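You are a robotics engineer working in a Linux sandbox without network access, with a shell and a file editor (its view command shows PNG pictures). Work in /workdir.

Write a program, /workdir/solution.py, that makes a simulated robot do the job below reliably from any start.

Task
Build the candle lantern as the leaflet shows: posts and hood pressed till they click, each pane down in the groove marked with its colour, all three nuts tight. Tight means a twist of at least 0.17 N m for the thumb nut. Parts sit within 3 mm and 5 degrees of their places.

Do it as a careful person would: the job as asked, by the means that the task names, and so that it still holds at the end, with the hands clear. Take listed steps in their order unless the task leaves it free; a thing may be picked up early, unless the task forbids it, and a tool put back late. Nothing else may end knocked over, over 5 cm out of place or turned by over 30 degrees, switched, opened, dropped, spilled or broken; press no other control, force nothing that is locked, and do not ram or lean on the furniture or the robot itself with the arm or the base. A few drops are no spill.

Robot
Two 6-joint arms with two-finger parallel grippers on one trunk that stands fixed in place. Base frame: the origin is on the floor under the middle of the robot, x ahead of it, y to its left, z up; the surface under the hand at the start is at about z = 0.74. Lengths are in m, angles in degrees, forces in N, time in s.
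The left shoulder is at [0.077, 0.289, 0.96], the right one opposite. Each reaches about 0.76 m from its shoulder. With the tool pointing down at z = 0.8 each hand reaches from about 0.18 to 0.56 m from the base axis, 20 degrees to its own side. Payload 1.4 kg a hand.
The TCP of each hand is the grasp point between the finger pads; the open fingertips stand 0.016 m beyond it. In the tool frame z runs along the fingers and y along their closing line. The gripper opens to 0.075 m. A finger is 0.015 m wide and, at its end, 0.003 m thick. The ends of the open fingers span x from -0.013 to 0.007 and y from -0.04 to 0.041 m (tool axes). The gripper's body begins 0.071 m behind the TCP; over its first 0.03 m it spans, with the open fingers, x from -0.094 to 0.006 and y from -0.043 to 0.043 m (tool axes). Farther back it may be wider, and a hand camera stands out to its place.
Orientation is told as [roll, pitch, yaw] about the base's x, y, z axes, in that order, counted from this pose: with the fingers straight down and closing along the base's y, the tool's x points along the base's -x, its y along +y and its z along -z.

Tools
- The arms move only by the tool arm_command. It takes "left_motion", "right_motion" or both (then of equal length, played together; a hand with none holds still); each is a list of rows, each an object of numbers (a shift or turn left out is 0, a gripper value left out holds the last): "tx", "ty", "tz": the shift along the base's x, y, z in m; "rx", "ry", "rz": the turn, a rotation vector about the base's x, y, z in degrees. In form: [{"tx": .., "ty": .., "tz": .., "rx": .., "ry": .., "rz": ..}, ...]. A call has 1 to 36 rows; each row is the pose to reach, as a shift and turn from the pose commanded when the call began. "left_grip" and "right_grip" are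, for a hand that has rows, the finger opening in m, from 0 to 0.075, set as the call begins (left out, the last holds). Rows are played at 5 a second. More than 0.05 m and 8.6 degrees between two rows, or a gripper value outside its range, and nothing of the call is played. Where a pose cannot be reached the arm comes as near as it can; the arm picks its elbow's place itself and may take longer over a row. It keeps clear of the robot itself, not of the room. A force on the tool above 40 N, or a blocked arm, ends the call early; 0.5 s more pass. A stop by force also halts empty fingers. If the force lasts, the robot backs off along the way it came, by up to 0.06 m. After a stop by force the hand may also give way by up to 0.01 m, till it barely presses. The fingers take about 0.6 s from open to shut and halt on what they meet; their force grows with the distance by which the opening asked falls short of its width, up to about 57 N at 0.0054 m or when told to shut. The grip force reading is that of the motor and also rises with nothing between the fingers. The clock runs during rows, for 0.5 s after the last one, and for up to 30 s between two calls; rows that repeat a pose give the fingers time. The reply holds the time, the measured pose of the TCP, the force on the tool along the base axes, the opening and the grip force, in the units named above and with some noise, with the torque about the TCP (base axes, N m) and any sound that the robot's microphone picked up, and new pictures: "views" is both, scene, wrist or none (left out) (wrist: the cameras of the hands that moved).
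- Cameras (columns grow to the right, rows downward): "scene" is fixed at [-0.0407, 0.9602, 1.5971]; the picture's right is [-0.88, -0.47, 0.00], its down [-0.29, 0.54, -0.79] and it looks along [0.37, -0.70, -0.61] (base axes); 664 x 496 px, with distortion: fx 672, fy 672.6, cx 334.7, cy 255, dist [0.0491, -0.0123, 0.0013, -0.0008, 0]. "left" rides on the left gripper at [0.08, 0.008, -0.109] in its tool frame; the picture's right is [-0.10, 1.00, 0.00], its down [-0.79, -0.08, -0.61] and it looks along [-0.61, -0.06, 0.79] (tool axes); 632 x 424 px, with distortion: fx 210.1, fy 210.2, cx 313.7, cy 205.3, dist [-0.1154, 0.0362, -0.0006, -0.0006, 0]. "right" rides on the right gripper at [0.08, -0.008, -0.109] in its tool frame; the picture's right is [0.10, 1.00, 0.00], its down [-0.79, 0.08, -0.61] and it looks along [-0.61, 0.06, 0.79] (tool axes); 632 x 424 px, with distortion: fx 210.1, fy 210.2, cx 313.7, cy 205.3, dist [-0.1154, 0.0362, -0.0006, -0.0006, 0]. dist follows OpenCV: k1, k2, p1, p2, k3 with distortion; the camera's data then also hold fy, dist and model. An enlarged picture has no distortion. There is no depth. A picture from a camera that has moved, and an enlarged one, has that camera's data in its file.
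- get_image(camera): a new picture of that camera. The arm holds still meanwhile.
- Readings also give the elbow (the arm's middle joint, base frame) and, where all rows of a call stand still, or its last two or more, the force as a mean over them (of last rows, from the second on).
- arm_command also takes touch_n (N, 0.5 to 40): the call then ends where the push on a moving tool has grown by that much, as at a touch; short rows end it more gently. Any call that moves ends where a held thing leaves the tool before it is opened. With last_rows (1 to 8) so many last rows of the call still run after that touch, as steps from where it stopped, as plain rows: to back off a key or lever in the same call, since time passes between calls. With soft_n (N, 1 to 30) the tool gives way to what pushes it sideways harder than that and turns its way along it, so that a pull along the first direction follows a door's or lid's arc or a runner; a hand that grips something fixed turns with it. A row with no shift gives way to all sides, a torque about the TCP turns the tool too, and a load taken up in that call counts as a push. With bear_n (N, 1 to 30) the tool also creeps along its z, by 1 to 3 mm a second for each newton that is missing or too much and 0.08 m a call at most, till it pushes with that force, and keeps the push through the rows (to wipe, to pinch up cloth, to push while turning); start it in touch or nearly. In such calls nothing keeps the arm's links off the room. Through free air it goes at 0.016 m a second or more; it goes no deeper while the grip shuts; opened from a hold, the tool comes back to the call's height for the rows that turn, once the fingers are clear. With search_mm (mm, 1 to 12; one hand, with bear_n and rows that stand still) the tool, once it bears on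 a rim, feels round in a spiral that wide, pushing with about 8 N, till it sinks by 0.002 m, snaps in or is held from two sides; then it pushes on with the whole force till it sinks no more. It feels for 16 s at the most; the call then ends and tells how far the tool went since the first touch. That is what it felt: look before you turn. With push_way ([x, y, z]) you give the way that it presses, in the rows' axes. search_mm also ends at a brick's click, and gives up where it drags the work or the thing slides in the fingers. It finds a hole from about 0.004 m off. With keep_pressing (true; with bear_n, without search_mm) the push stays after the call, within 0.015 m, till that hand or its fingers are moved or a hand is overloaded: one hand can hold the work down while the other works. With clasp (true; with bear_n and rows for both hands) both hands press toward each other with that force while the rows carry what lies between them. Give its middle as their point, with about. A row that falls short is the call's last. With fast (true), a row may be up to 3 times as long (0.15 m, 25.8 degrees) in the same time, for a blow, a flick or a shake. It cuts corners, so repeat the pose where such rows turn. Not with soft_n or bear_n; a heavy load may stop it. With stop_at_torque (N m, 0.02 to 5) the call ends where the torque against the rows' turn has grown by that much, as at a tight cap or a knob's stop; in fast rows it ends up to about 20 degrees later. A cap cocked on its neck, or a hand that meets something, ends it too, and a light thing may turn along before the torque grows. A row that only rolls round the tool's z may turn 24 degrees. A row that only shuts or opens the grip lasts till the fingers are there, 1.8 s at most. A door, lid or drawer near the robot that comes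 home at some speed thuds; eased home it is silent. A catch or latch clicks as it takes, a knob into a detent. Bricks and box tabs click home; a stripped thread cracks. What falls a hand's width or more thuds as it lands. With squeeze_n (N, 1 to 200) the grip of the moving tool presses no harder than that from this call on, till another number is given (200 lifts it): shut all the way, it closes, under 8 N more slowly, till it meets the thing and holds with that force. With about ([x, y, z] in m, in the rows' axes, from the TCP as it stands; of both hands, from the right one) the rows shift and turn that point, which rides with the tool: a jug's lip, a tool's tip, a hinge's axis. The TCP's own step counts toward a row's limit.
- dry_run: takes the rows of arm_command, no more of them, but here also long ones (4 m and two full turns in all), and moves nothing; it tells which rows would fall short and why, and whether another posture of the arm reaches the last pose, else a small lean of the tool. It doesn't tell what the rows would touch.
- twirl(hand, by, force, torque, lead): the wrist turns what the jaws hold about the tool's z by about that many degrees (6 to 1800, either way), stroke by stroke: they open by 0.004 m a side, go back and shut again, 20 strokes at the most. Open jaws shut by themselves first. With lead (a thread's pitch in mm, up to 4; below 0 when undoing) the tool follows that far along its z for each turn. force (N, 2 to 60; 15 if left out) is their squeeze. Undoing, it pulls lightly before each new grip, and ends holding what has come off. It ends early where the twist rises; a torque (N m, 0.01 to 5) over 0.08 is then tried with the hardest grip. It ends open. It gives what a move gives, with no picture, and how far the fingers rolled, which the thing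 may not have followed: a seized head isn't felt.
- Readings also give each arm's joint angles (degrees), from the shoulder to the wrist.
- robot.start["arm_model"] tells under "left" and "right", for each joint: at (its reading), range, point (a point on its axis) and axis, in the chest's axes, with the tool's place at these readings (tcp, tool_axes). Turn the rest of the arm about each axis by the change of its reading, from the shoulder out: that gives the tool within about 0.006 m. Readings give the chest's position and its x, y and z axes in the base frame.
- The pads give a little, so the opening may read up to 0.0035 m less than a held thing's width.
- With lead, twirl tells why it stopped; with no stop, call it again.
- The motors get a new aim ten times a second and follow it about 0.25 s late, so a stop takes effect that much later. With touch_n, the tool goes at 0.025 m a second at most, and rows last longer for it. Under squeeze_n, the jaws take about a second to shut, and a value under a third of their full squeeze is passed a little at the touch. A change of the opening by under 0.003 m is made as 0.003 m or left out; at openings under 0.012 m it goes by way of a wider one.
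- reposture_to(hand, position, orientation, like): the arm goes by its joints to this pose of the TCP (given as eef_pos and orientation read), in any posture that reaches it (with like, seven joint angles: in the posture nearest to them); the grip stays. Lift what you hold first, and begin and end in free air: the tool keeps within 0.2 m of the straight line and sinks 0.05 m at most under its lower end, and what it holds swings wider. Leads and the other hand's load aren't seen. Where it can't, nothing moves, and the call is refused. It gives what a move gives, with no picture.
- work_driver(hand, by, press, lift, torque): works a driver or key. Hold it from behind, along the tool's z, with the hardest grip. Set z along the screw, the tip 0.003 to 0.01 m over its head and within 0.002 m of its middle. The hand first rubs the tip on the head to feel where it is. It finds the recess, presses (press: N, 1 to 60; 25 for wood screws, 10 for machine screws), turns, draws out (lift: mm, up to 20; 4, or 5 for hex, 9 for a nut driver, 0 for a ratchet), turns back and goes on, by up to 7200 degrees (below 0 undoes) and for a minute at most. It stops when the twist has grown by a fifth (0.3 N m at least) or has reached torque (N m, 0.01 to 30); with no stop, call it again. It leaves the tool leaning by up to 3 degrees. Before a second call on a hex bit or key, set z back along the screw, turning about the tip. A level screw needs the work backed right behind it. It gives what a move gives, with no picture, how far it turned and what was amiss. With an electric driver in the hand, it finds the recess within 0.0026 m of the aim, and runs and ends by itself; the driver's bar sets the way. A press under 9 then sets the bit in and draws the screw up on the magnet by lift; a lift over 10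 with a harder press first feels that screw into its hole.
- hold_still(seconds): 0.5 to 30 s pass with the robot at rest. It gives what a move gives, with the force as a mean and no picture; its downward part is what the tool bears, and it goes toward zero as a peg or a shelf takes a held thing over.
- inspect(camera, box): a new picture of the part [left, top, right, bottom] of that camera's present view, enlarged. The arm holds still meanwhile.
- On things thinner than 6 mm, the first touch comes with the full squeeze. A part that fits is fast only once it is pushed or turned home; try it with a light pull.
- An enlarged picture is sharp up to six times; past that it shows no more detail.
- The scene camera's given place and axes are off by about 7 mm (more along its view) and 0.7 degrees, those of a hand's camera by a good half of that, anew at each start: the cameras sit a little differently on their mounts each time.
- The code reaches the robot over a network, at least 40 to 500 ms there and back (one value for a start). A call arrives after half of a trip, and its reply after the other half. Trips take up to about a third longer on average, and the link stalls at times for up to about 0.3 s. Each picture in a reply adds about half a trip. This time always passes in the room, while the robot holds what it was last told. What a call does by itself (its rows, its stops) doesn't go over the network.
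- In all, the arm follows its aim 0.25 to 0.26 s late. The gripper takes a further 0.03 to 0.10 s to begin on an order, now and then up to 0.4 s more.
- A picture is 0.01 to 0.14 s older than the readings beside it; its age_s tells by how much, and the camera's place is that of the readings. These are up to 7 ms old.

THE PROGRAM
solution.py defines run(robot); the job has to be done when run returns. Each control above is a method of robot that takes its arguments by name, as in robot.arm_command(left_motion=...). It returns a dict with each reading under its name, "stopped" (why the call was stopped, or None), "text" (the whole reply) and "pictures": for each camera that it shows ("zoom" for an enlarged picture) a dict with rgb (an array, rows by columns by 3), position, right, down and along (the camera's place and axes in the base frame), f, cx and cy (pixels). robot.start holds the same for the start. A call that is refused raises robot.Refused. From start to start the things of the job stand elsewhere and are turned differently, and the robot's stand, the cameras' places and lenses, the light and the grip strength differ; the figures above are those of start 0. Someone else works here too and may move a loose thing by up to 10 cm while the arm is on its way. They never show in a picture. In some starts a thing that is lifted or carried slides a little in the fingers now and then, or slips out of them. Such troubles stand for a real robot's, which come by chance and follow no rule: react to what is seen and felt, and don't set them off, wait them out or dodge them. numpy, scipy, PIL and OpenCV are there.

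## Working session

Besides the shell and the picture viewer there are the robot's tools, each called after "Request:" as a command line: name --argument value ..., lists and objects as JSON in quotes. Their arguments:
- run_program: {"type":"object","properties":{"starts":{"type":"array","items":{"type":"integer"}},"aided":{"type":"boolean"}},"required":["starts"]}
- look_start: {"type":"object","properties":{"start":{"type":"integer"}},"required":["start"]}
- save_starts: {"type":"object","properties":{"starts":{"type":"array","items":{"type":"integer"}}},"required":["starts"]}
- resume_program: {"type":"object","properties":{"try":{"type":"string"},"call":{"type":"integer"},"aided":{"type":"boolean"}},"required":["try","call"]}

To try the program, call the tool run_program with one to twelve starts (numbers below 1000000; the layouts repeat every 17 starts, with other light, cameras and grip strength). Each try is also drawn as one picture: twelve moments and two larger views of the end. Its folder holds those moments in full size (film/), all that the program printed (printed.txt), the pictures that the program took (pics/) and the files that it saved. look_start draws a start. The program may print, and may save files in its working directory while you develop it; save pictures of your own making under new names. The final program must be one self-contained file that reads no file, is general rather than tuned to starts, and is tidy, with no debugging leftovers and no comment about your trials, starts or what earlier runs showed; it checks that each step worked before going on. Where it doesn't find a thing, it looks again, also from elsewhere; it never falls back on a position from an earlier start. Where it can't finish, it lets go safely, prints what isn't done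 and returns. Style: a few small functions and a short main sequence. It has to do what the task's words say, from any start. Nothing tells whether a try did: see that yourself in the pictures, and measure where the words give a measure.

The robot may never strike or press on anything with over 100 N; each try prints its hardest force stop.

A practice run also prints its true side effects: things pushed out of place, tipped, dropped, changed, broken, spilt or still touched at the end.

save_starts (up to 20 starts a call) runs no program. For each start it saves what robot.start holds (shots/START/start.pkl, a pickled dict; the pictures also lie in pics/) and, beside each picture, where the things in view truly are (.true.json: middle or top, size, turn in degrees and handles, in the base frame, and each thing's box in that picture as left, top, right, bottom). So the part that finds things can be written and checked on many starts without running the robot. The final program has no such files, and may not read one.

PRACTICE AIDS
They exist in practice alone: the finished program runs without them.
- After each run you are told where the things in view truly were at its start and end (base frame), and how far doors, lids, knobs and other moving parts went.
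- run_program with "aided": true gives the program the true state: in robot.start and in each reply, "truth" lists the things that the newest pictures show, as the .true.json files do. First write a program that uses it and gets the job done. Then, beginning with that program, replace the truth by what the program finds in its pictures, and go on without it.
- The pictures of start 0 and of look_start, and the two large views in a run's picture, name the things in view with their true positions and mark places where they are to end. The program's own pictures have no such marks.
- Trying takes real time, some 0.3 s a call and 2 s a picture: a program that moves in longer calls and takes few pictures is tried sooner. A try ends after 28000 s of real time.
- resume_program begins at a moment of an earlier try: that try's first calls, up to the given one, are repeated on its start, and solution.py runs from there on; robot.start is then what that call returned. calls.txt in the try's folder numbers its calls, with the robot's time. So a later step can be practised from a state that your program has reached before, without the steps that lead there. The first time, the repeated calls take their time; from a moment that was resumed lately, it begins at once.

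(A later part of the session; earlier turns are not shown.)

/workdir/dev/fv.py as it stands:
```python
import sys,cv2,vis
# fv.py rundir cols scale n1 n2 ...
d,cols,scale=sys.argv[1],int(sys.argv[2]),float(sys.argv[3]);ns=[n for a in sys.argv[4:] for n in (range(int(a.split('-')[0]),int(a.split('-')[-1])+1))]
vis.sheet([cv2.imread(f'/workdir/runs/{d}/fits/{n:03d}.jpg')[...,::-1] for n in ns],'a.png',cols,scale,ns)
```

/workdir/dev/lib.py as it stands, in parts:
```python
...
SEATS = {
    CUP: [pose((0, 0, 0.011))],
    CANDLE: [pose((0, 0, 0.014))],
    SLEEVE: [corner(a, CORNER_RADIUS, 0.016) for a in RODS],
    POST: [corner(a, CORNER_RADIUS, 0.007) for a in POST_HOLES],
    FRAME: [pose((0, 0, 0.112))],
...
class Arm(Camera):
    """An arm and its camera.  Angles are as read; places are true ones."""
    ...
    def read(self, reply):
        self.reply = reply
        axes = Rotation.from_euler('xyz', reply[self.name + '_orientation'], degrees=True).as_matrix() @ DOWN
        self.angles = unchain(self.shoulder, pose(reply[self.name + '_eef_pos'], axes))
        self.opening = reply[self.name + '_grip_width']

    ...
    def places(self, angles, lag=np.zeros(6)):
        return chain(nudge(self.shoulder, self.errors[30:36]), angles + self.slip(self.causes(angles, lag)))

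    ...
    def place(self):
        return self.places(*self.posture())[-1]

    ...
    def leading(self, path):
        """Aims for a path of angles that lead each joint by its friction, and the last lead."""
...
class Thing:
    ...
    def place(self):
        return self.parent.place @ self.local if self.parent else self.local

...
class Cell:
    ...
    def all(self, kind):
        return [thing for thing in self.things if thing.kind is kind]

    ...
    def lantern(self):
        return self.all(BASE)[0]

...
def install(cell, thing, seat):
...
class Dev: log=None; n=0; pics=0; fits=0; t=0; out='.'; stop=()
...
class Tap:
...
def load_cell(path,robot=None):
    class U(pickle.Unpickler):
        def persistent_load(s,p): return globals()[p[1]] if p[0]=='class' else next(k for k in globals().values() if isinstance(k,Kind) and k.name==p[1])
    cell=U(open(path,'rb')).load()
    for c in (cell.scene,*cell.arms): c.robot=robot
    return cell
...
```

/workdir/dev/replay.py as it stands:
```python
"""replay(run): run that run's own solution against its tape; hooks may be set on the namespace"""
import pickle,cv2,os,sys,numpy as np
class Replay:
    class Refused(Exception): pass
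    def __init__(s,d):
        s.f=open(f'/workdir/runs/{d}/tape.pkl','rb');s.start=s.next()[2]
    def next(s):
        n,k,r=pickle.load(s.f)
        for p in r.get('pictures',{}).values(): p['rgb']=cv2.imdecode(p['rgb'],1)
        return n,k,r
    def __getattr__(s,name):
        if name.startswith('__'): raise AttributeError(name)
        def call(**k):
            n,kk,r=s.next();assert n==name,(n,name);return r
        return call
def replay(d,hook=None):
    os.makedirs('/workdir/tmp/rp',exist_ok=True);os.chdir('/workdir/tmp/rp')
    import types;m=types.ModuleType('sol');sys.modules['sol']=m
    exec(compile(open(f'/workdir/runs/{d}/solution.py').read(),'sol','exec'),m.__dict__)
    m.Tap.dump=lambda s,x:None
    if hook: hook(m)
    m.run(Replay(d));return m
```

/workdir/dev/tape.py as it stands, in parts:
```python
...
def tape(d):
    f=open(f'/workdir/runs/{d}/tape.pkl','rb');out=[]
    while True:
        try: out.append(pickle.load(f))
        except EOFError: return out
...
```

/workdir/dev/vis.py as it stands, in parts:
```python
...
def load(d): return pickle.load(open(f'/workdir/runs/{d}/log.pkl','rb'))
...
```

```bash
cd /workdir/dev; cat >> replay.py <<'EOF'
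class Stop(BaseException): pass
def module(d):
    os.makedirs('/workdir/tmp/rp',exist_ok=True);os.chdir('/workdir/tmp/rp')
    import types;m=types.ModuleType('sol');sys.modules['sol']=m
    exec(compile(open(f'/workdir/runs/{d}/solution.py' if d else '/workdir/dev/lib.py').read(),'sol','exec'),m.__dict__)
    m.Tap.dump=lambda s,x:None
    return m
def at(d,name,m=None):
    "module and cell at a checkpoint ('ck0434' or 'mh0448'), with the tape going on from there"
    m=m or module(d);r=Replay(d);n=int(name[2:])
    for _ in range(n): pickle.load(r.f)
    m.Dev.n=n
    return m,m.load_cell(f'/workdir/runs/{d}/{name}.cell',m.Tap(r))
def calls(d,a=0,b=10**9):
    f=open(f'/workdir/runs/{d}/tape.pkl','rb');n=0
    try:
        while n<=b:
            x=pickle.load(f)
            if n>=a: yield (n,*x)
            n+=1
    except EOFError: pass
EOF
cat > t1.py <<'EOF'
from replay import *
m,cell=at('019_start2','ck0434')
g=m.Arm.glide
def glide(arm,path,opening=None,free=True):
    if m.Dev.n in(443,444):
        aims,lead=arm.leading(path)
        print('lags',arm.lags[:24].reshape(4,6).round(4),arm.lags[-1])
        for a,b in zip(path,aims):
            T=arm.places(a)[-1];f=T@arm.children[0].local
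            print(T[:3,3].round(3),f[:3,3].round(3),(f[:3,2]).round(2),(a/m.DEGREE).round(0),((b-a)/m.DEGREE).round(1))
    g(arm,path,opening,free)
    if m.Dev.n==445: print(arm.reply['text']);raise Stop
m.Arm.glide=glide
print(cell.lantern.place[:3,3],cell.all(m.PANE_RACK)[0].place[:3,3])
try: m.install(cell,cell.all(m.FRAME)[0],m.SEATS[m.FRAME][0])
except Stop: pass
EOF
python3 t1.py 2>&1 | tail -70
```

```text
[0.4436 0.0462 0.74  ] [0.5023 0.2964 0.74  ]
lags [[ 0.0004 -0.0011 -0.0023  0.0001  0.0005 -0.001 ]
 [-0.0188 -0.0175 -0.014  -0.013  -0.0452 -0.02  ]
 [ 0.0018  0.0032  0.0053  0.0061  0.0021  0.0054]
 [-0.0001  0.0863  0.0663  0.0172  0.1074 -0.    ]] 0.9
[0.663 0.227 0.763] [0.715 0.269 0.743] [0. 0. 1.] [ -1.  71. -42. -57. -28. -36.] [ 0.1 -1.7 -1.  -0.4 -0.  -0.1]
[0.663 0.227 0.769] [0.715 0.269 0.749] [0. 0. 1.] [ -1.  70. -42. -56. -28. -36.] [ 0.1 -1.7 -1.  -0.4 -0.  -0.1]
[0.663 0.227 0.775] [0.715 0.269 0.755] [0. 0. 1.] [ -1.  70. -42. -55. -28. -36.] [ 0.1 -1.7 -1.  -0.4 -0.  -0.1]
[0.663 0.227 0.78 ] [0.715 0.269 0.76 ] [0. 0. 1.] [ -1.  69. -42. -55. -28. -36.] [ 0.1 -1.7 -1.  -0.4 -0.  -0.1]
[0.663 0.227 0.786] [0.715 0.269 0.766] [0. 0. 1.] [ -1.  69. -43. -54. -28. -36.] [ 0.1 -1.7 -1.  -0.4 -0.  -0.1]
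[0.663 0.227 0.792] [0.715 0.269 0.772] [0. 0. 1.] [ -1.  69. -43. -53. -28. -36.] [ 0.1 -1.7 -1.  -0.4 -0.  -0.1]
lags [[ 0.0004 -0.0011 -0.0022  0.0002  0.0005 -0.001 ]
 [-0.0188 -0.0175 -0.0139 -0.0108 -0.0452 -0.02  ]
 [ 0.0018  0.0032  0.0054  0.006   0.0021  0.0054]
 [-0.0001  0.0861  0.066   0.0195  0.1074 -0.    ]] 0.47244396211971096
[0.666 0.226 0.811] [0.719 0.269 0.792] [-0.01  0.    1.  ] [ -1.  67. -45. -51. -28. -36.] [ 0.1 -1.5 -0.9 -0.  -0.  -0.1]
[0.666 0.226 0.827] [0.719 0.269 0.808] [-0.01  0.    1.  ] [ -1.  67. -47. -48. -28. -36.] [ 0.1 -1.5 -0.9 -0.  -0.  -0.1]
[0.666 0.226 0.843] [0.719 0.269 0.824] [-0.01  0.    1.  ] [ -1.  66. -50. -44. -28. -36.] [ 0.1 -1.5 -0.9 -0.  -0.  -0.1]
[0.666 0.226 0.859] [0.719 0.269 0.84 ] [-0.01  0.    1.  ] [ -1.  67. -54. -41. -28. -36.] [ 0.1  0.2 -0.9 -0.  -0.1 -0.2]
[0.666 0.226 0.875] [0.719 0.269 0.856] [-0.01  0.    1.  ] [ -1.  68. -60. -36. -28. -36.] [ 0.1  0.6 -0.9 -0.  -0.1 -0.2]
[0.659 0.227 0.89 ] [0.711 0.27  0.87 ] [-0.01  0.    1.  ] [ -0.  64. -56. -36. -28. -36.] [ 0.1 -1.4  0.3 -0.9 -0.2 -0.4]
[0.652 0.228 0.904] [0.704 0.27  0.885] [-0.01  0.    1.  ] [ -0.  61. -53. -36. -28. -36.] [ 0.1 -1.4  0.3 -0.  -0.2 -0.5]
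[0.652 0.228 0.92 ] [0.704 0.27  0.901] [-0.01  0.    1.  ] [ -0.  63. -61. -30. -28. -36.] [ 0.1  0.5 -0.9 -0.  -0.3 -0.5]
[0.645 0.229 0.934] [0.697 0.271 0.915] [-0.01  0.    1.  ] [ -0.  60. -58. -30. -28. -36.] [ 0.1 -1.4  0.3 -0.  -0.3 -0.5]
[0.645 0.229 0.934] [0.697 0.271 0.915] [-0.01  0.    1.  ] [ -0.  60. -58. -30. -28. -36.] [ 0.1 -1.4  0.3 -0.  -0.3 -0.5]
[0.635 0.2   0.936] [0.686 0.244 0.916] [ 0.01 -0.01  1.  ] [ -4.  56. -53. -33. -25. -32.] [-0.1 -1.4  0.3 -0.9  0.2  0.1]
[0.624 0.172 0.937] [0.673 0.217 0.917] [ 0.03 -0.02  1.  ] [ -7.  53. -47. -35. -21. -27.] [-0.1 -1.4  0.3 -0.9  0.2  0.1]
[0.609 0.145 0.939] [0.657 0.192 0.919] [ 0.04 -0.03  1.  ] [-11.  50. -41. -38. -18. -23.] [-0.1 -1.4  0.3 -0.9  0.2  0.1]
[0.593 0.119 0.94 ] [0.639 0.168 0.92 ] [ 0.05 -0.04  1.  ] [-15.  46. -36. -41. -14. -19.] [-0.1 -1.3  0.3 -0.9  0.3  0.1]
[0.575 0.095 0.941] [0.619 0.146 0.921] [ 0.06 -0.05  1.  ] [-18.  43. -30. -44. -11. -15.] [-0.1 -1.3  0.3 -0.9  0.3  0.1]
[0.555 0.073 0.941] [0.597 0.125 0.921] [ 0.06 -0.05  1.  ] [-22.  39. -24. -46.  -7. -10.] [-0.1 -1.3  0.3 -0.8  0.3  0.1]
[0.533 0.053 0.941] [0.574 0.106 0.922] [ 0.06 -0.05  1.  ] [-25.  36. -19. -49.  -4.  -6.] [-0.1 -1.2  0.3 -0.8  0.3  0.1]
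[0.51  0.035 0.94 ] [0.549 0.09  0.921] [ 0.05 -0.05  1.  ] [-29.  33. -13. -52.  -0.  -2.] [-0.1 -1.2  0.3 -0.8  0.3  0.1]
[0.486 0.02  0.94 ] [0.524 0.075 0.921] [ 0.04 -0.04  1.  ] [-33.  29.  -7. -55.   3.   2.] [-0.1 -1.2  0.3 -0.8  0.3  0.1]
[0.461 0.006 0.938] [0.497 0.063 0.919] [ 0.03 -0.03  1.  ] [-36.  26.  -2. -58.   7.   7.] [-0.1 -1.1  0.3 -0.8  0.4  0.1]
[ 0.436 -0.004  0.937] [0.471 0.054 0.917] [ 0.02 -0.02  1.  ] [-40.  23.   4. -60.  10.  11.] [-0.1 -1.1  0.3 -0.8  0.4  0.1]
[ 0.411 -0.012  0.935] [0.444 0.046 0.915] [-0.  0.  1.] [-43.  19.  10. -63.  14.  15.] [-0.1 -1.   0.3 -0.8  0.4  0.1]
[ 0.411 -0.012  0.935] [0.444 0.046 0.915] [-0.  0.  1.] [-43.  19.  10. -63.  14.  15.] [-0.1 -1.   0.3 -0.8  0.4  0.1]
[ 0.411 -0.012  0.935] [0.444 0.046 0.915] [-0.  0.  1.] [-43.  19.  10. -63.  14.  15.] [-0.1 -1.   0.3 -0.8  0.4  0.1]
[ 0.411 -0.012  0.919] [0.444 0.046 0.899] [-0.  0.  1.] [-43.  20.  12. -67.  14.  15.] [-0.1  0.4  0.3 -0.8  0.4  0.1]
time_s: 787.4
left_eef_pos: [0.3958, 0.0216, 0.8927]
left_orientation: [3.9, -34.3, -25.0]
left_wrist_force: [-4.6, 4.1, -2.3]
left_ft_torque: [-0.06, 0.02, -0.03]
left_grip_width: 0.0246
left_grasp_force: 59.0
left_joint angles: [43.5, 20.0, 0.0, 104.8, 23.4, 104.0, 15.6]
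left_elbow: [0.1399, 0.2239, 1.2081]
right_eef_pos: [0.2491, -0.4766, 1.0039]
right_orientation: [-1.0, -5.9, -34.8]
right_wrist_force: [2.3, -0.3, 0.4]
right_ft_torque: [0.02, -0.01, -0.04]
right_grip_width: 0.0246
right_grasp_force: 0.0
right_joint angles: [-41.7, 1.3, 0.0, 97.1, 75.6, 90.3, -6.9]
right_elbow: [0.0789, -0.317, 1.2239]
left joints allow a turn about the tool's z of: [140.0, -100.0]
chest position: [-0.0, -0.0001, 0.96]
chest axes: [[1.0, 0.0, 0.0], [0.0, 1.0, 0.0], [0.0, 0.0, 1.0]]
heard: thud, thud, thud, thud
```

```bash
cd /workdir/dev; python3 - <<'EOF'
from replay import *
for n,name,k,r in calls('019_start2',443,450):
    print(n,name,r.get('time_s'),r.get('left_eef_pos'),r.get('left_joint angles'),r.get('left_wrist_force'),[l for l in r['text'].split('\n') if 'heard' in l or 'reach' in l])
    if n==445:
        for x in k['left_motion']: print('    ',np.round(list(x.values()),3))
for n,name,k,r in calls('019_start2',10,16):
    print(n,name,r.get('time_s'),r.get('left_eef_pos'),r.get('left_joint angles'),r.get('left_wrist_force'),[l for l in r['text'].split('\n') if 'heard' in l or 'reach' in l])
EOF
grep "c1[0-8] " ../runs/019_start2/log.txt | cut -c1-200; grep "c5[6-9] " ../runs/019_start0/log.txt | cut -c1-200;  python3 fv.py 019_start2 2 0.6 251-254
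```

```text
443 arm_command 778.5 [0.6476, 0.2399, 0.7486] [0.5, 71.6, 0.0, 48.5, 32.4, 62.2, -35.7] [6.1, -0.7, -0.9] []
444 arm_command 780.7 [0.6517, 0.2394, 0.7857] [0.5, 68.5, 0.0, 46.5, 36.7, 62.2, -35.7] [-0.7, -0.7, -2.3] []
445 arm_command 787.4 [0.3958, 0.0216, 0.8927] [43.5, 20.0, 0.0, 104.8, 23.4, 104.0, 15.6] [-4.6, 4.1, -2.3] ['heard: thud, thud, thud, thud']
     [ 0.     0.     0.016 -0.    -0.167 -0.016]
     [ 0.     0.     0.032  0.    -0.177 -0.031]
     [-0.     0.001  0.048  0.001 -0.189 -0.047]
     [-3.000e-03  1.000e-03  4.700e-02  1.200e-02  1.456e+00 -6.200e-02]
     [-3.0e-03  1.0e-03  6.0e-02  1.4e-02  1.8e+00 -7.8e-02]
     [-0.008  0.001  0.088  0.009  0.017 -0.262]
     [-0.019  0.002  0.101 -0.021  0.886 -0.39 ]
     [-0.017  0.002  0.104 -0.032  1.687 -0.396]
     [-0.026  0.003  0.131 -0.063  0.898 -0.41 ]
     [-0.026  0.003  0.131 -0.063  0.898 -0.41 ]
     [-0.033 -0.027  0.133  1.177  1.667  1.586]
     [-0.044 -0.054  0.134  2.228  2.73   3.177]
     [-0.058 -0.08   0.135  3.205  3.507  4.856]
     [-0.074 -0.105  0.135  4.075  4.006  6.612]
     [-0.092 -0.128  0.135  4.812  4.24   8.43 ]
     [-0.112 -0.149  0.135  5.387  4.224 10.296]
     [-0.133 -0.168  0.134  5.775  3.976 12.198]
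     [-0.156 -0.185  0.133  5.955  3.513 14.121]
     [-0.179 -0.2    0.131  5.92   2.847 16.067]
     [-0.203 -0.212  0.129  5.633  2.013 18.006]
     [-0.227 -0.222  0.127  5.08   1.037 19.923]
     [-0.252 -0.23   0.124  4.248 -0.052 21.806]
     [-0.252 -0.23   0.124  4.248 -0.052 21.806]
     [-0.252 -0.23   0.124  4.248 -0.052 21.806]
     [-0.253 -0.229  0.104  5.424  0.789 21.768]
     [-0.253 -0.229  0.099  5.425  0.789 21.768]
     [-0.253 -0.229  0.098  5.425  0.789 21.768]
446 arm_command 792.5 [0.3997, 0.0176, 0.8979] [43.5, 20.1, 0.0, 103.8, 23.3, 104.0, 15.6] [-3.7, 4.5, -2.6] []
447 inspect None None None None []
448 inspect None None None None []
449 inspect None None None None []
450 arm_command 795.6 [0.4008, 0.0163, 0.9763] [43.4, 16.9, 0.0, 89.8, 40.4, 103.7, 15.4] [2.6, -1.9, -1.8] []
10 inspect None None None None []
11 inspect None None None None []
12 arm_command 28.5 [0.5402, 0.0511, 0.9682] [31.3, 54.7, 0.0, 29.1, 69.5, 102.1, -2.1] [1.8, -0.7, 2.4] []
13 inspect None None None None []
14 inspect None None None None []
15 arm_command 33.2 [0.4286, 0.1816, 0.9834] [8.8, -6.1, 0.0, 122.7, 14.7, 73.1, 16.5] [-1.5, 0.3, -2.9] []
16 inspect None None None None []
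[c10 7s cpu15]   fit#18 note_scene post rack scene q=0.64 at [ 0.4693 -0.1897  0.7393] d [ 0.5 -7.1 -0.7] [0.2 0.1 0. ]
[c11 7s cpu15]   fit#19 note_scene frame scene q=0.69 at [0.6889 0.2861 0.7396] d [ 1.4 -8.4 -0.4] [ 0.2 -0.1  0. ]
[c11 7s cpu16] travel left cost 0.00 rows 21 of 1
[c12 28s cpu16]     glide left miss [ 0.44  0.92 -0.19  0.45 -0.04 -0.41] lead [-1.  1. -1. -1.  1.  1.] mm [-1.7 -6.   8.1] w 0.00
[c13 28s cpu16]   fit#20 calibrate_arm base left q=0.93 at [0.5352 0.0534 0.969 ] d [-3.6  2.4  5.8] [ 0.2  0.1 -0. ]
[c14 28s cpu16]   fit#21 calibrate_arm base left q=0.70 at [0.5546 0.1001 0.7325] d [-14.6  25.5  -7.5] [ 3.7  5.8 -1.4]
[c14 28s cpu16] travel left cost 0.00 rows 14 of 1
[c15 33s cpu16]     glide left miss [ 0.    0.   -2.17 -0.08 -0.12  0.19] lead [ 1. -1.  1. -1. -1.  1.] mm [ -8.4   0.9 -16.3] w 0.00
[c16 33s cpu17]   fit#22 calibrate_arm base left q=0.92 at [0.4402 0.1744 0.9986] d [-0.  0. -0.] [ 0.   0.  -0.1]
[c17 33s cpu17]   fit#23 calibrate_arm base left q=0.71 at [0.5856 0.0676 0.7322] d [-8.   3.7 -7.8] [0.1 0.8 0. ]
[c17 33s cpu17] travel left cost 0.00 rows 12 of 1
[c18 38s cpu17]     glide left miss [ 0.02 -0.15 -0.67  0.23  0.22  0.13] lead [-1.  1. -1.  1.  1.  1.] mm [-1.2  0.1 -4.8] w 0.00
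[c56 120s cpu25]   fit#57 calibrate_arm post rack right q=0.70 at [ 0.3696 -0.2025  0.7391] d [-2.4 -0.8 -0.9] [ 0.1  0.3 -0.1]
[c56 120s cpu25] travel right cost 0.00 rows 16 of 1
[c57 124s cpu25]    TEXT ["right hand out of reach, approached as far as the arm can: row 13 (row 13: the arm would meet the robot's body; short by 0.004 m and 5.0 degrees)"]
[c58 125s cpu25]     glide right miss [-1.21 -6.93  5.48 -4.03  2.82 14.03] lead [-1. -1.  1. -1.  1.  1.] mm [-0.7  7.5  7.8] w 0.00
[c58 125s cpu25] MISHAP None Trouble('the arm falls short') ['persist', 'survey', 'calibrate_arm', 'travel'] [('left', 0.0749), ('right', 0.0749)]
[c59 127s cpu25]     glide right miss [ 0.18  0.08 -0.14  0.05 -0.18 -0.24] lead [-1.  1. -1.  1.  1.  1.] mm [-0.2 -0.3 -0.4] w 0.00
[c59 127s cpu25] travel right cost 0.00 rows 13 of 1
```

View /workdir/tmp/a.png

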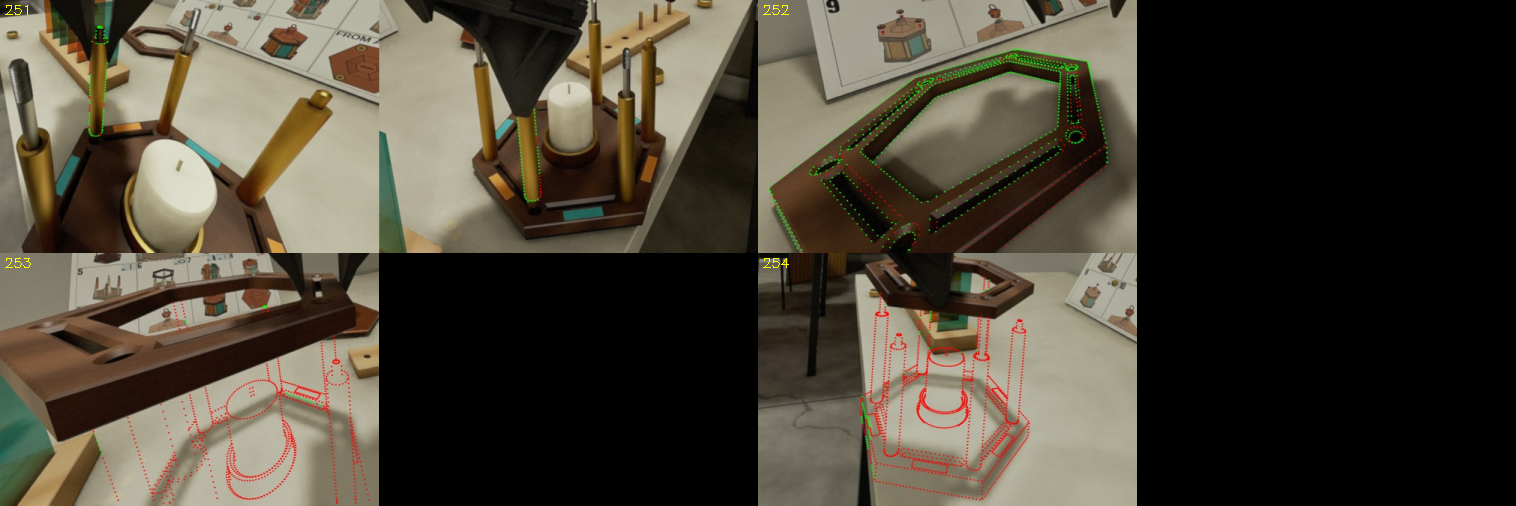

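```bash
cd /workdir && ls && wc -l src/*.py && cat build.sh && cat src/a_geometry.py src/b_shapes.py
```

```text
__pycache__
build.sh
dev
exp1.py
exp2.py
exp3.py
exp4.py
exp5.py
pics
runs
shots
solution.py
src
start0
tmp
   111 src/a_geometry.py
   266 src/b_shapes.py
   197 src/c_vision.py
   307 src/d_arm.py
   253 src/e_cell.py
   276 src/f_survey.py
   122 src/g_plan.py
   271 src/h_skills.py
   161 src/w_main.py
    82 src/y_dev.py
    25 src/z_exp.py
    16 src/z_lag.py
    72 src/z_nut.py
     8 src/z_over.py
  2167 total
#!/bin/bash
cd /workdir/src
if [ "$1" = final ]; then cat [a-w]_*.py | grep -v '#DEV' > ../solution.py; else cat [a-w]_*.py y_dev.py > ../dev/lib.py; cat ../dev/lib.py ${1:-z_exp.py} > ../solution.py; fi
python3 -m py_compile ../solution.py
"""Build the candle lantern.

Every part is known as a wire model that is fitted to the edges in the pictures.  The same fits
calibrate the arms.  One hand carries a part, while its own camera and that of the other hand
line the part up with its place, and see afterwards that it sits there.
"""
import contextlib
import functools
import itertools
from dataclasses import dataclass

import cv2
import numpy as np
from scipy.spatial import ConvexHull, cKDTree
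from scipy.spatial.transform import Rotation

TABLE = 0.74
UP = np.array([0.0, 0.0, 1.0])
DOWN = np.diag([-1.0, 1.0, -1.0])
DEGREE = np.pi / 180


class Trouble(Exception):
    """A step did not work out."""


# ---------------------------------------------------------------- poses (4 x 4 matrices)

def norm(v):
    return np.linalg.norm(v, axis=-1)


def unit(v):
    return v / norm(v)[..., None]


def spin(vector):
    return cv2.Rodrigues(np.asarray(vector, float))[0]


def spin_vector(matrix):
    return cv2.Rodrigues(np.ascontiguousarray(matrix[:3, :3]))[0][:, 0]


def pose(position=(0, 0, 0), axes=np.eye(3)):
    result = np.eye(4)
    result[:3, :3], result[:3, 3] = axes, position
    return result


def turned(degrees):
    return pose(axes=spin(UP * degrees * DEGREE))


def standing(position, degrees=0):
    return pose((*position[:2], TABLE)) @ turned(degrees)


def raised(place, height):
    return pose(UP * height) @ place


def heading(vector):
    return np.arctan2(vector[1], vector[0]) / DEGREE


def inverse(place):
    return pose(-place[:3, 3] @ place[:3, :3], place[:3, :3].T)


def apply(place, points):
    return points @ place[:3, :3].T + place[:3, 3]


def nudge(place, step):
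    """The place after a shift and turn (six numbers) along its own axes."""
    return place @ pose(step[:3], spin(step[3:]))


def gap(start, end):
    """The nudge that leads from one place to another."""
    change = inverse(start) @ end
    return np.r_[change[:3, 3], spin_vector(change)]


def carry(place):
    """The matrix that tells a small nudge of a place in the axes that the place is given in."""
    (x, y, z), axes = place[:3, 3], place[:3, :3]
    result = np.zeros((6, 6))
    result[:3, :3] = result[3:, 3:] = axes
    result[:3, 3:] = np.array([(0, -z, y), (z, 0, -x), (-y, x, 0)]) @ axes
    return result


def line(start, end, step=0.01, degrees=4):
    """Evenly spaced places on the straight way, without the first."""
    change = gap(start, end)
    count = int(max(norm(change[:3]) / step, norm(change[3:]) / DEGREE / degrees)) + 1
    return [nudge(start, change * (k + 1) / count) for k in range(count)]


def doubt(across, height, lean, turn):
    """How far a pose may be off (m and degrees), as the columns of a matrix of nudges."""
    return np.diag([across, across, height, lean * DEGREE, lean * DEGREE, turn * DEGREE])


def joined(*doubts):
    values, vectors = np.linalg.eigh(sum(d @ d.T for d in doubts))
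    return vectors * np.sqrt(np.maximum(values, 1e-14))


# ---------------------------------------------------------------- wire models

class Solid:
    """A convex body, by its corners and its faces (normal and offset)."""

    def __init__(self, corners, faces):
        self.corners, self.faces = corners, faces
        self.middle = corners.mean(0)
        self.radius = norm(corners - self.middle).max()

    def at(self, place):
        return Solid(apply(place, self.corners), self.faces @ inverse(place))


class Shape:
    """Edges (point, direction, side seen from), cones, solids, points on the skin, and the edges' contrast."""

    def __init__(self, edges=np.zeros((0, 3, 3)), cones=(), solids=(), skin=np.zeros((0, 3)), contrast=0.08):
        self.edges, self.cones, self.solids, self.skin = edges, list(cones), list(solids), skin
        self.contrast = contrast

    def __add__(self, other):
        return Shape(np.r_[self.edges, other.edges], self.cones + other.cones,
                     self.solids + other.solids, np.r_[self.skin, other.skin], self.contrast)

    def at(self, place):
        edges = self.edges @ place[:3, :3].T
        edges[:, 0] += place[:3, 3]
        return Shape(edges, [(apply(place, ends), radii) for ends, radii in self.cones],
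                     [s.at(place) for s in self.solids], apply(place, self.skin), self.contrast)

    def around(self, radius, angles):
        return sum((self.at(turned(a) @ pose((radius, 0, 0))) for a in angles), Shape())

    def outline(self, eye):
        """Points and directions of the edges that face the eye, and of the cones' contours."""
        edges = self.edges[((eye - self.edges[:, 0]) * self.edges[:, 2]).sum(1) >= 0]
        points, ways = [edges[:, 0]], [edges[:, 1]]
        for (a, b), (r0, r1) in self.cones:
            axis = unit(b - a)
            height = (eye - a) @ axis
            out = eye - a - axis * height
            cosine = (r0 + (r1 - r0) * height / norm(b - a)) / norm(out)
            aside = np.cross(axis, unit(out)) * np.sqrt(max(0, 1 - cosine ** 2))
            for side in (1, -1) if abs(cosine) < 1 else ():
                way = cosine * unit(out) + side * aside
                points.append(spaced(a + r0 * way, b + r1 * way, 0.003))
                ways.append(np.tile(unit(points[-1][1] - points[-1][0]), (len(points[-1]), 1)))
        return np.concatenate(points), np.concatenate(ways)


def hidden(points, eye, solids):
    """Which of the points lie behind one of the solids."""
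    result = np.zeros(len(points), bool)
    rays = unit(points - eye)
    for body in solids:
        middle = body.middle - eye
        near = np.flatnonzero(middle @ middle - (rays @ middle) ** 2 < body.radius ** 2)
        if len(near):
            a = points[near] @ body.faces[:, :3].T + body.faces[:, 3] + 0.00025
            b = body.faces[:, :3] @ eye + body.faces[:, 3] + 0.00025
            t = a / np.where(a == b, 1e-12, a - b)
            result[near] |= np.where(b < a, t, 0).max(1, initial=0) < np.where(b >= a, t, 1).min(1, initial=1)
    return result


def spaced(a, b, step):
    count = max(2, round(norm(b - a) / step))
    return a + (b - a) * ((np.arange(count) + 0.5) / count)[:, None]


def polygon(count, radius, z):
    angles = np.arange(count) * 2 * np.pi / count
    return np.c_[radius * np.cos(angles), radius * np.sin(angles), np.full(count, z)]


def oblong(x, y, z):
    return np.array([(x, y, z), (-x, y, z), (-x, -y, z), (x, -y, z)], float)


def strokes(starts, ends, step=0.003):
    return Shape(np.array([(point, unit(b - a), (0, 0, 0))
                           for a, b in zip(starts, ends) for point in spaced(a, b, step)]))


def loop(corners, step=0.003):
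    return strokes(corners, np.roll(corners, -1, 0), step)


def ring(radius, z, inside=False, step=0.002):
    """A circle; one inside a hole shows from the far side only."""
    points = polygon(max(16, round(2 * np.pi * radius / step)), radius, z)
    out = points * (1, 1, 0) / radius
    return Shape(np.stack([points, np.cross(UP, out), (UP - out) * inside], 1))


def solid(*corners):
    corners = np.concatenate(corners).astype(float)
    hull = ConvexHull(corners)
    skin = []
    for a, b, c in corners[hull.simplices]:
        n = int(max(norm(b - a), norm(c - a), norm(c - b)) / 0.004) + 1
        i, j = np.triu_indices(n + 1)
        skin.append(a + np.outer(i, b - c) / n + np.outer(j, c - a) / n)
    skin = np.concatenate(skin)
    keep = np.unique(np.round(skin / (0.006, 0.006, 0.003)), axis=0, return_index=True)[1]
    return Shape(solids=[Solid(corners, np.unique(hull.equations.round(7), axis=0))], skin=skin[keep])


def block(low, high):
    return solid(list(itertools.product(*zip(low, high))))


def cage(lower, upper, step=0.003):
    return loop(lower, step) + loop(upper, step) + strokes(lower, upper, step)


def prism(lower, upper, step=0.003):
    return cage(lower, upper, step) + solid(lower, upper)


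def cone(r0, z0, r1, z1):
    contour = Shape(cones=[(np.outer((z0, z1), UP), (r0, r1))])
    return contour + solid(polygon(16, r0, z0), polygon(16, r1, z1))


def tube(radius, z0, z1):
    return cone(radius, z0, radius, z1)


def drum(radius, z0, z1):
    return tube(radius, z0, z1) + ring(radius, z0) + ring(radius, z1)


# ---------------------------------------------------------------- the parts of the kit

CORNERS, SIDES = range(0, 360, 60), range(30, 360, 60)
RODS, POST_HOLES = CORNERS[::2], CORNERS[1::2]
CORNER_RADIUS, GROOVE_RADIUS, MARK_RADIUS = 0.074, 0.0641, 0.0738
PITCH = 0.036  # between the parts in a rack
THREAD = 0.0063  # how far a nut is screwed down from where it first comes to rest


def slots(z):
    mouth = loop(oblong(0.0041, 0.0286, z), 0.004) + loop(oblong(0.0021, 0.0266, z - 0.002), 0.004)
    return mouth.around(GROOVE_RADIUS, SIDES)


def base_shape():
    plate = cage(polygon(6, 0.0918, 0), polygon(6, 0.0918, 0.016))
    plate += Shape(solids=solid(polygon(6, 0.0918, 0), polygon(6, 0.0918, 0.014)).solids,
                   skin=solid(polygon(6, 0.0918, 0), polygon(6, 0.0918, 0.016)).skin)
    recess = ring(0.0275, 0.016) + ring(0.0264, 0.0141, True)
    mark = loop(oblong(0.004, 0.015, 0.0161), 0.002)
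    hole = ring(0.00615, 0.016) + ring(0.0048, 0.0144, True)
    rod = tube(0.00287, 0.016, 0.148) + ring(0.0024, 0.1487)
    return (plate + recess + slots(0.016) + mark.around(MARK_RADIUS, SIDES)
            + hole.around(CORNER_RADIUS, POST_HOLES) + rod.around(CORNER_RADIUS, RODS))


def frame_shape():
    def bar(height):
        return solid(*[polygon(6, r, z)[:2] for r in (0.0623, 0.092) for z in (0, height)])

    rims = cage(polygon(6, 0.092, 0), polygon(6, 0.092, 0.012))
    rims += loop(polygon(6, 0.0623, 0)) + loop(polygon(6, 0.0623, 0.012))
    bars = Shape(solids=bar(0.0098).solids, skin=bar(0.012).skin).around(0, CORNERS)
    hole = ring(0.0054, 0.012) + ring(0.0038, 0.0104, True)
    return rims + bars + slots(0.012) + hole.around(CORNER_RADIUS, CORNERS)


def roof_shape():
    plate = prism(polygon(6, 0.092, 0.0128), polygon(6, 0.092, 0.0145))
    hip = prism(polygon(6, 0.048, 0.0145), polygon(6, 0.0189, 0.036))
    chimney = tube(0.0159, 0.036, 0.056) + ring(0.0159, 0.056) + tube(0.0123, 0.056, 0.0647)
    return plate + hip + chimney + ring(0.0109, 0.066) + ring(0.0036, 0.0145).around(CORNER_RADIUS, RODS)


def cup_shape():
    wall = Shape(cones=tube(0.0253, 0, 0.018).cones, solids=tube(0.0253, 0, 0.015).solids,
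                 skin=tube(0.0253, 0, 0.018).skin)
    return wall + ring(0.0253, 0) + ring(0.0253, 0.018) + ring(0.0231, 0.018) + ring(0.021, 0.0151, True)


def candle_shape():
    body = tube(0.0198, 0.001, 0.0587) + ring(0.0198, 0.001) + ring(0.0188, 0.06)
    return Shape(contrast=0.035) + body + tube(0.001, 0.06, 0.07)


def post_shape():
    return tube(0.0044, 0.001, 0.009) + drum(0.00644, 0.009, 0.105) + tube(0.0029, 0.105, 0.1135) + ring(0.0018, 0.115)


def nut_shape():
    return tube(0.0123, 0.0045, 0.013) + ring(0.0123, 0.0045) + ring(0.0119, 0.014) + ring(0.0038, 0.014)


def hood_shape():
    eye = Shape(skin=tube(0.012, 0.028, 0.053).skin)
    return tube(0.0172, 0, 0.017) + ring(0.0172, 0) + ring(0.0222, 0.0172) + cone(0.0222, 0.0172, 0.004, 0.028) + eye


@dataclass(frozen=True)
class Grip:
    """Where to take a part: the point between the pads, the width there, and how low the fingertips go."""
    point: tuple
    width: float
    floor: float
    yaws: tuple = (0,)


@dataclass(frozen=True, eq=False)
class Kind:
    """A sort of part.  It looks the same after a turn by its period; a round one has none.

    On the way to its seat it must be lined up at each of the mouths (heights above the seat).
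    """
    name: str
    shape: Shape
    hue: float
    period: int
    grip: Grip = None
    mouths: tuple = ()
    weight: float = 0.5
    clicks: bool = False

    def turns(self):
        return [turned(a) for a in range(0, 360, self.period or 15)]


def corner(angle, radius, z):
    return turned(angle) @ pose((radius, 0, z))


BRASS, COPPER, BEECH, WALNUT, GLASS, WAX = 0.66, 0.27, 0.58, -1, -2, -3
BASE = Kind('base', base_shape(), WALNUT, 120,
            Grip((CORNER_RADIUS, 0, 0.12), 0.006, 0.107, (90, 70, 110, 270, 250, 290)), weight=4.5)
CUP = Kind('cup', cup_shape(), BRASS, 0, Grip((0, 0, 0.014), 0.0506, 0.0095), (0.005,), 0.8)
CANDLE = Kind('candle', candle_shape(), WAX, 0, Grip((0, 0, 0.05), 0.04, 0.04), (0.015,), 0.7)
SLEEVE = Kind('sleeve', drum(0.00644, 0, 0.096) + ring(0.0055, 0.096), BRASS, 0,
              Grip((0, 0, 0.085), 0.013, 0.074), (0.133,))
POST = Kind('post', post_shape(), BRASS, 0, Grip((0, 0, 0.094), 0.013, 0.083), (0.009,), 0.9, True)
FRAME = Kind('frame', frame_shape(), WALNUT, 60, Grip((0, 0.0668, 0.008), 0.0257, 0.003, (0, 180)), (0.037, 0.01), 0.9)
PANE = Kind('pane', prism(oblong(0.0015, 0.026, 0), oblong(0.0015, 0.026, 0.125)), GLASS, 180,
            Grip((0, 0, 0.122), 0.003, 0.117, (90,)), (0.1155, 0.0075), 0.4)
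ROOF = Kind('roof', roof_shape(), COPPER, 120, Grip((0, 0, 0.049), 0.032, 0.04, range(0, 120, 15)), (0.0122,), 2)
NUT = Kind('nut', nut_shape(), BRASS, 0, Grip((0, 0, 0.009), 0.025, 0.0035), (0.0055,))
HOOD = Kind('hood', hood_shape(), COPPER, 0, Grip((0, 0, 0.0172), 0.0445, 0.008), (0.0103,), 0.5, True)
POST_RACK = Kind('post rack', prism(oblong(0.0245, 0.112, 0), oblong(0.0245, 0.112, 0.0155), 0.005), BEECH, 360)
PANE_RACK = Kind('pane rack', prism(oblong(0.111, 0.0367, 0), oblong(0.111, 0.0367, 0.025), 0.005), BEECH, 180)
SEATS = {
    CUP: [pose((0, 0, 0.011))],
    CANDLE: [pose((0, 0, 0.014))],
    SLEEVE: [corner(a, CORNER_RADIUS, 0.016) for a in RODS],
    POST: [corner(a, CORNER_RADIUS, 0.007) for a in POST_HOLES],
    FRAME: [pose((0, 0, 0.112))],
    PANE: [corner(a, GROOVE_RADIUS, 0.0085) for a in SIDES],
    ROOF: [pose((0, 0, 0.124))],
    NUT: [corner(a, CORNER_RADIUS, 0.138 + THREAD) for a in RODS],
    HOOD: [pose((0, 0, 0.1797))]}
RACKED = {
    POST_RACK: [(POST, pose((0, (k + 0.5) * PITCH, 0.007))) for k in range(3)]
               + [(SLEEVE, pose((0, -(k + 0.5) * PITCH, 0.016))) for k in range(3)],
    PANE_RACK: [(PANE, pose(((k - 2.5) * PITCH, 0, 0.006))) for k in range(6)]}
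```

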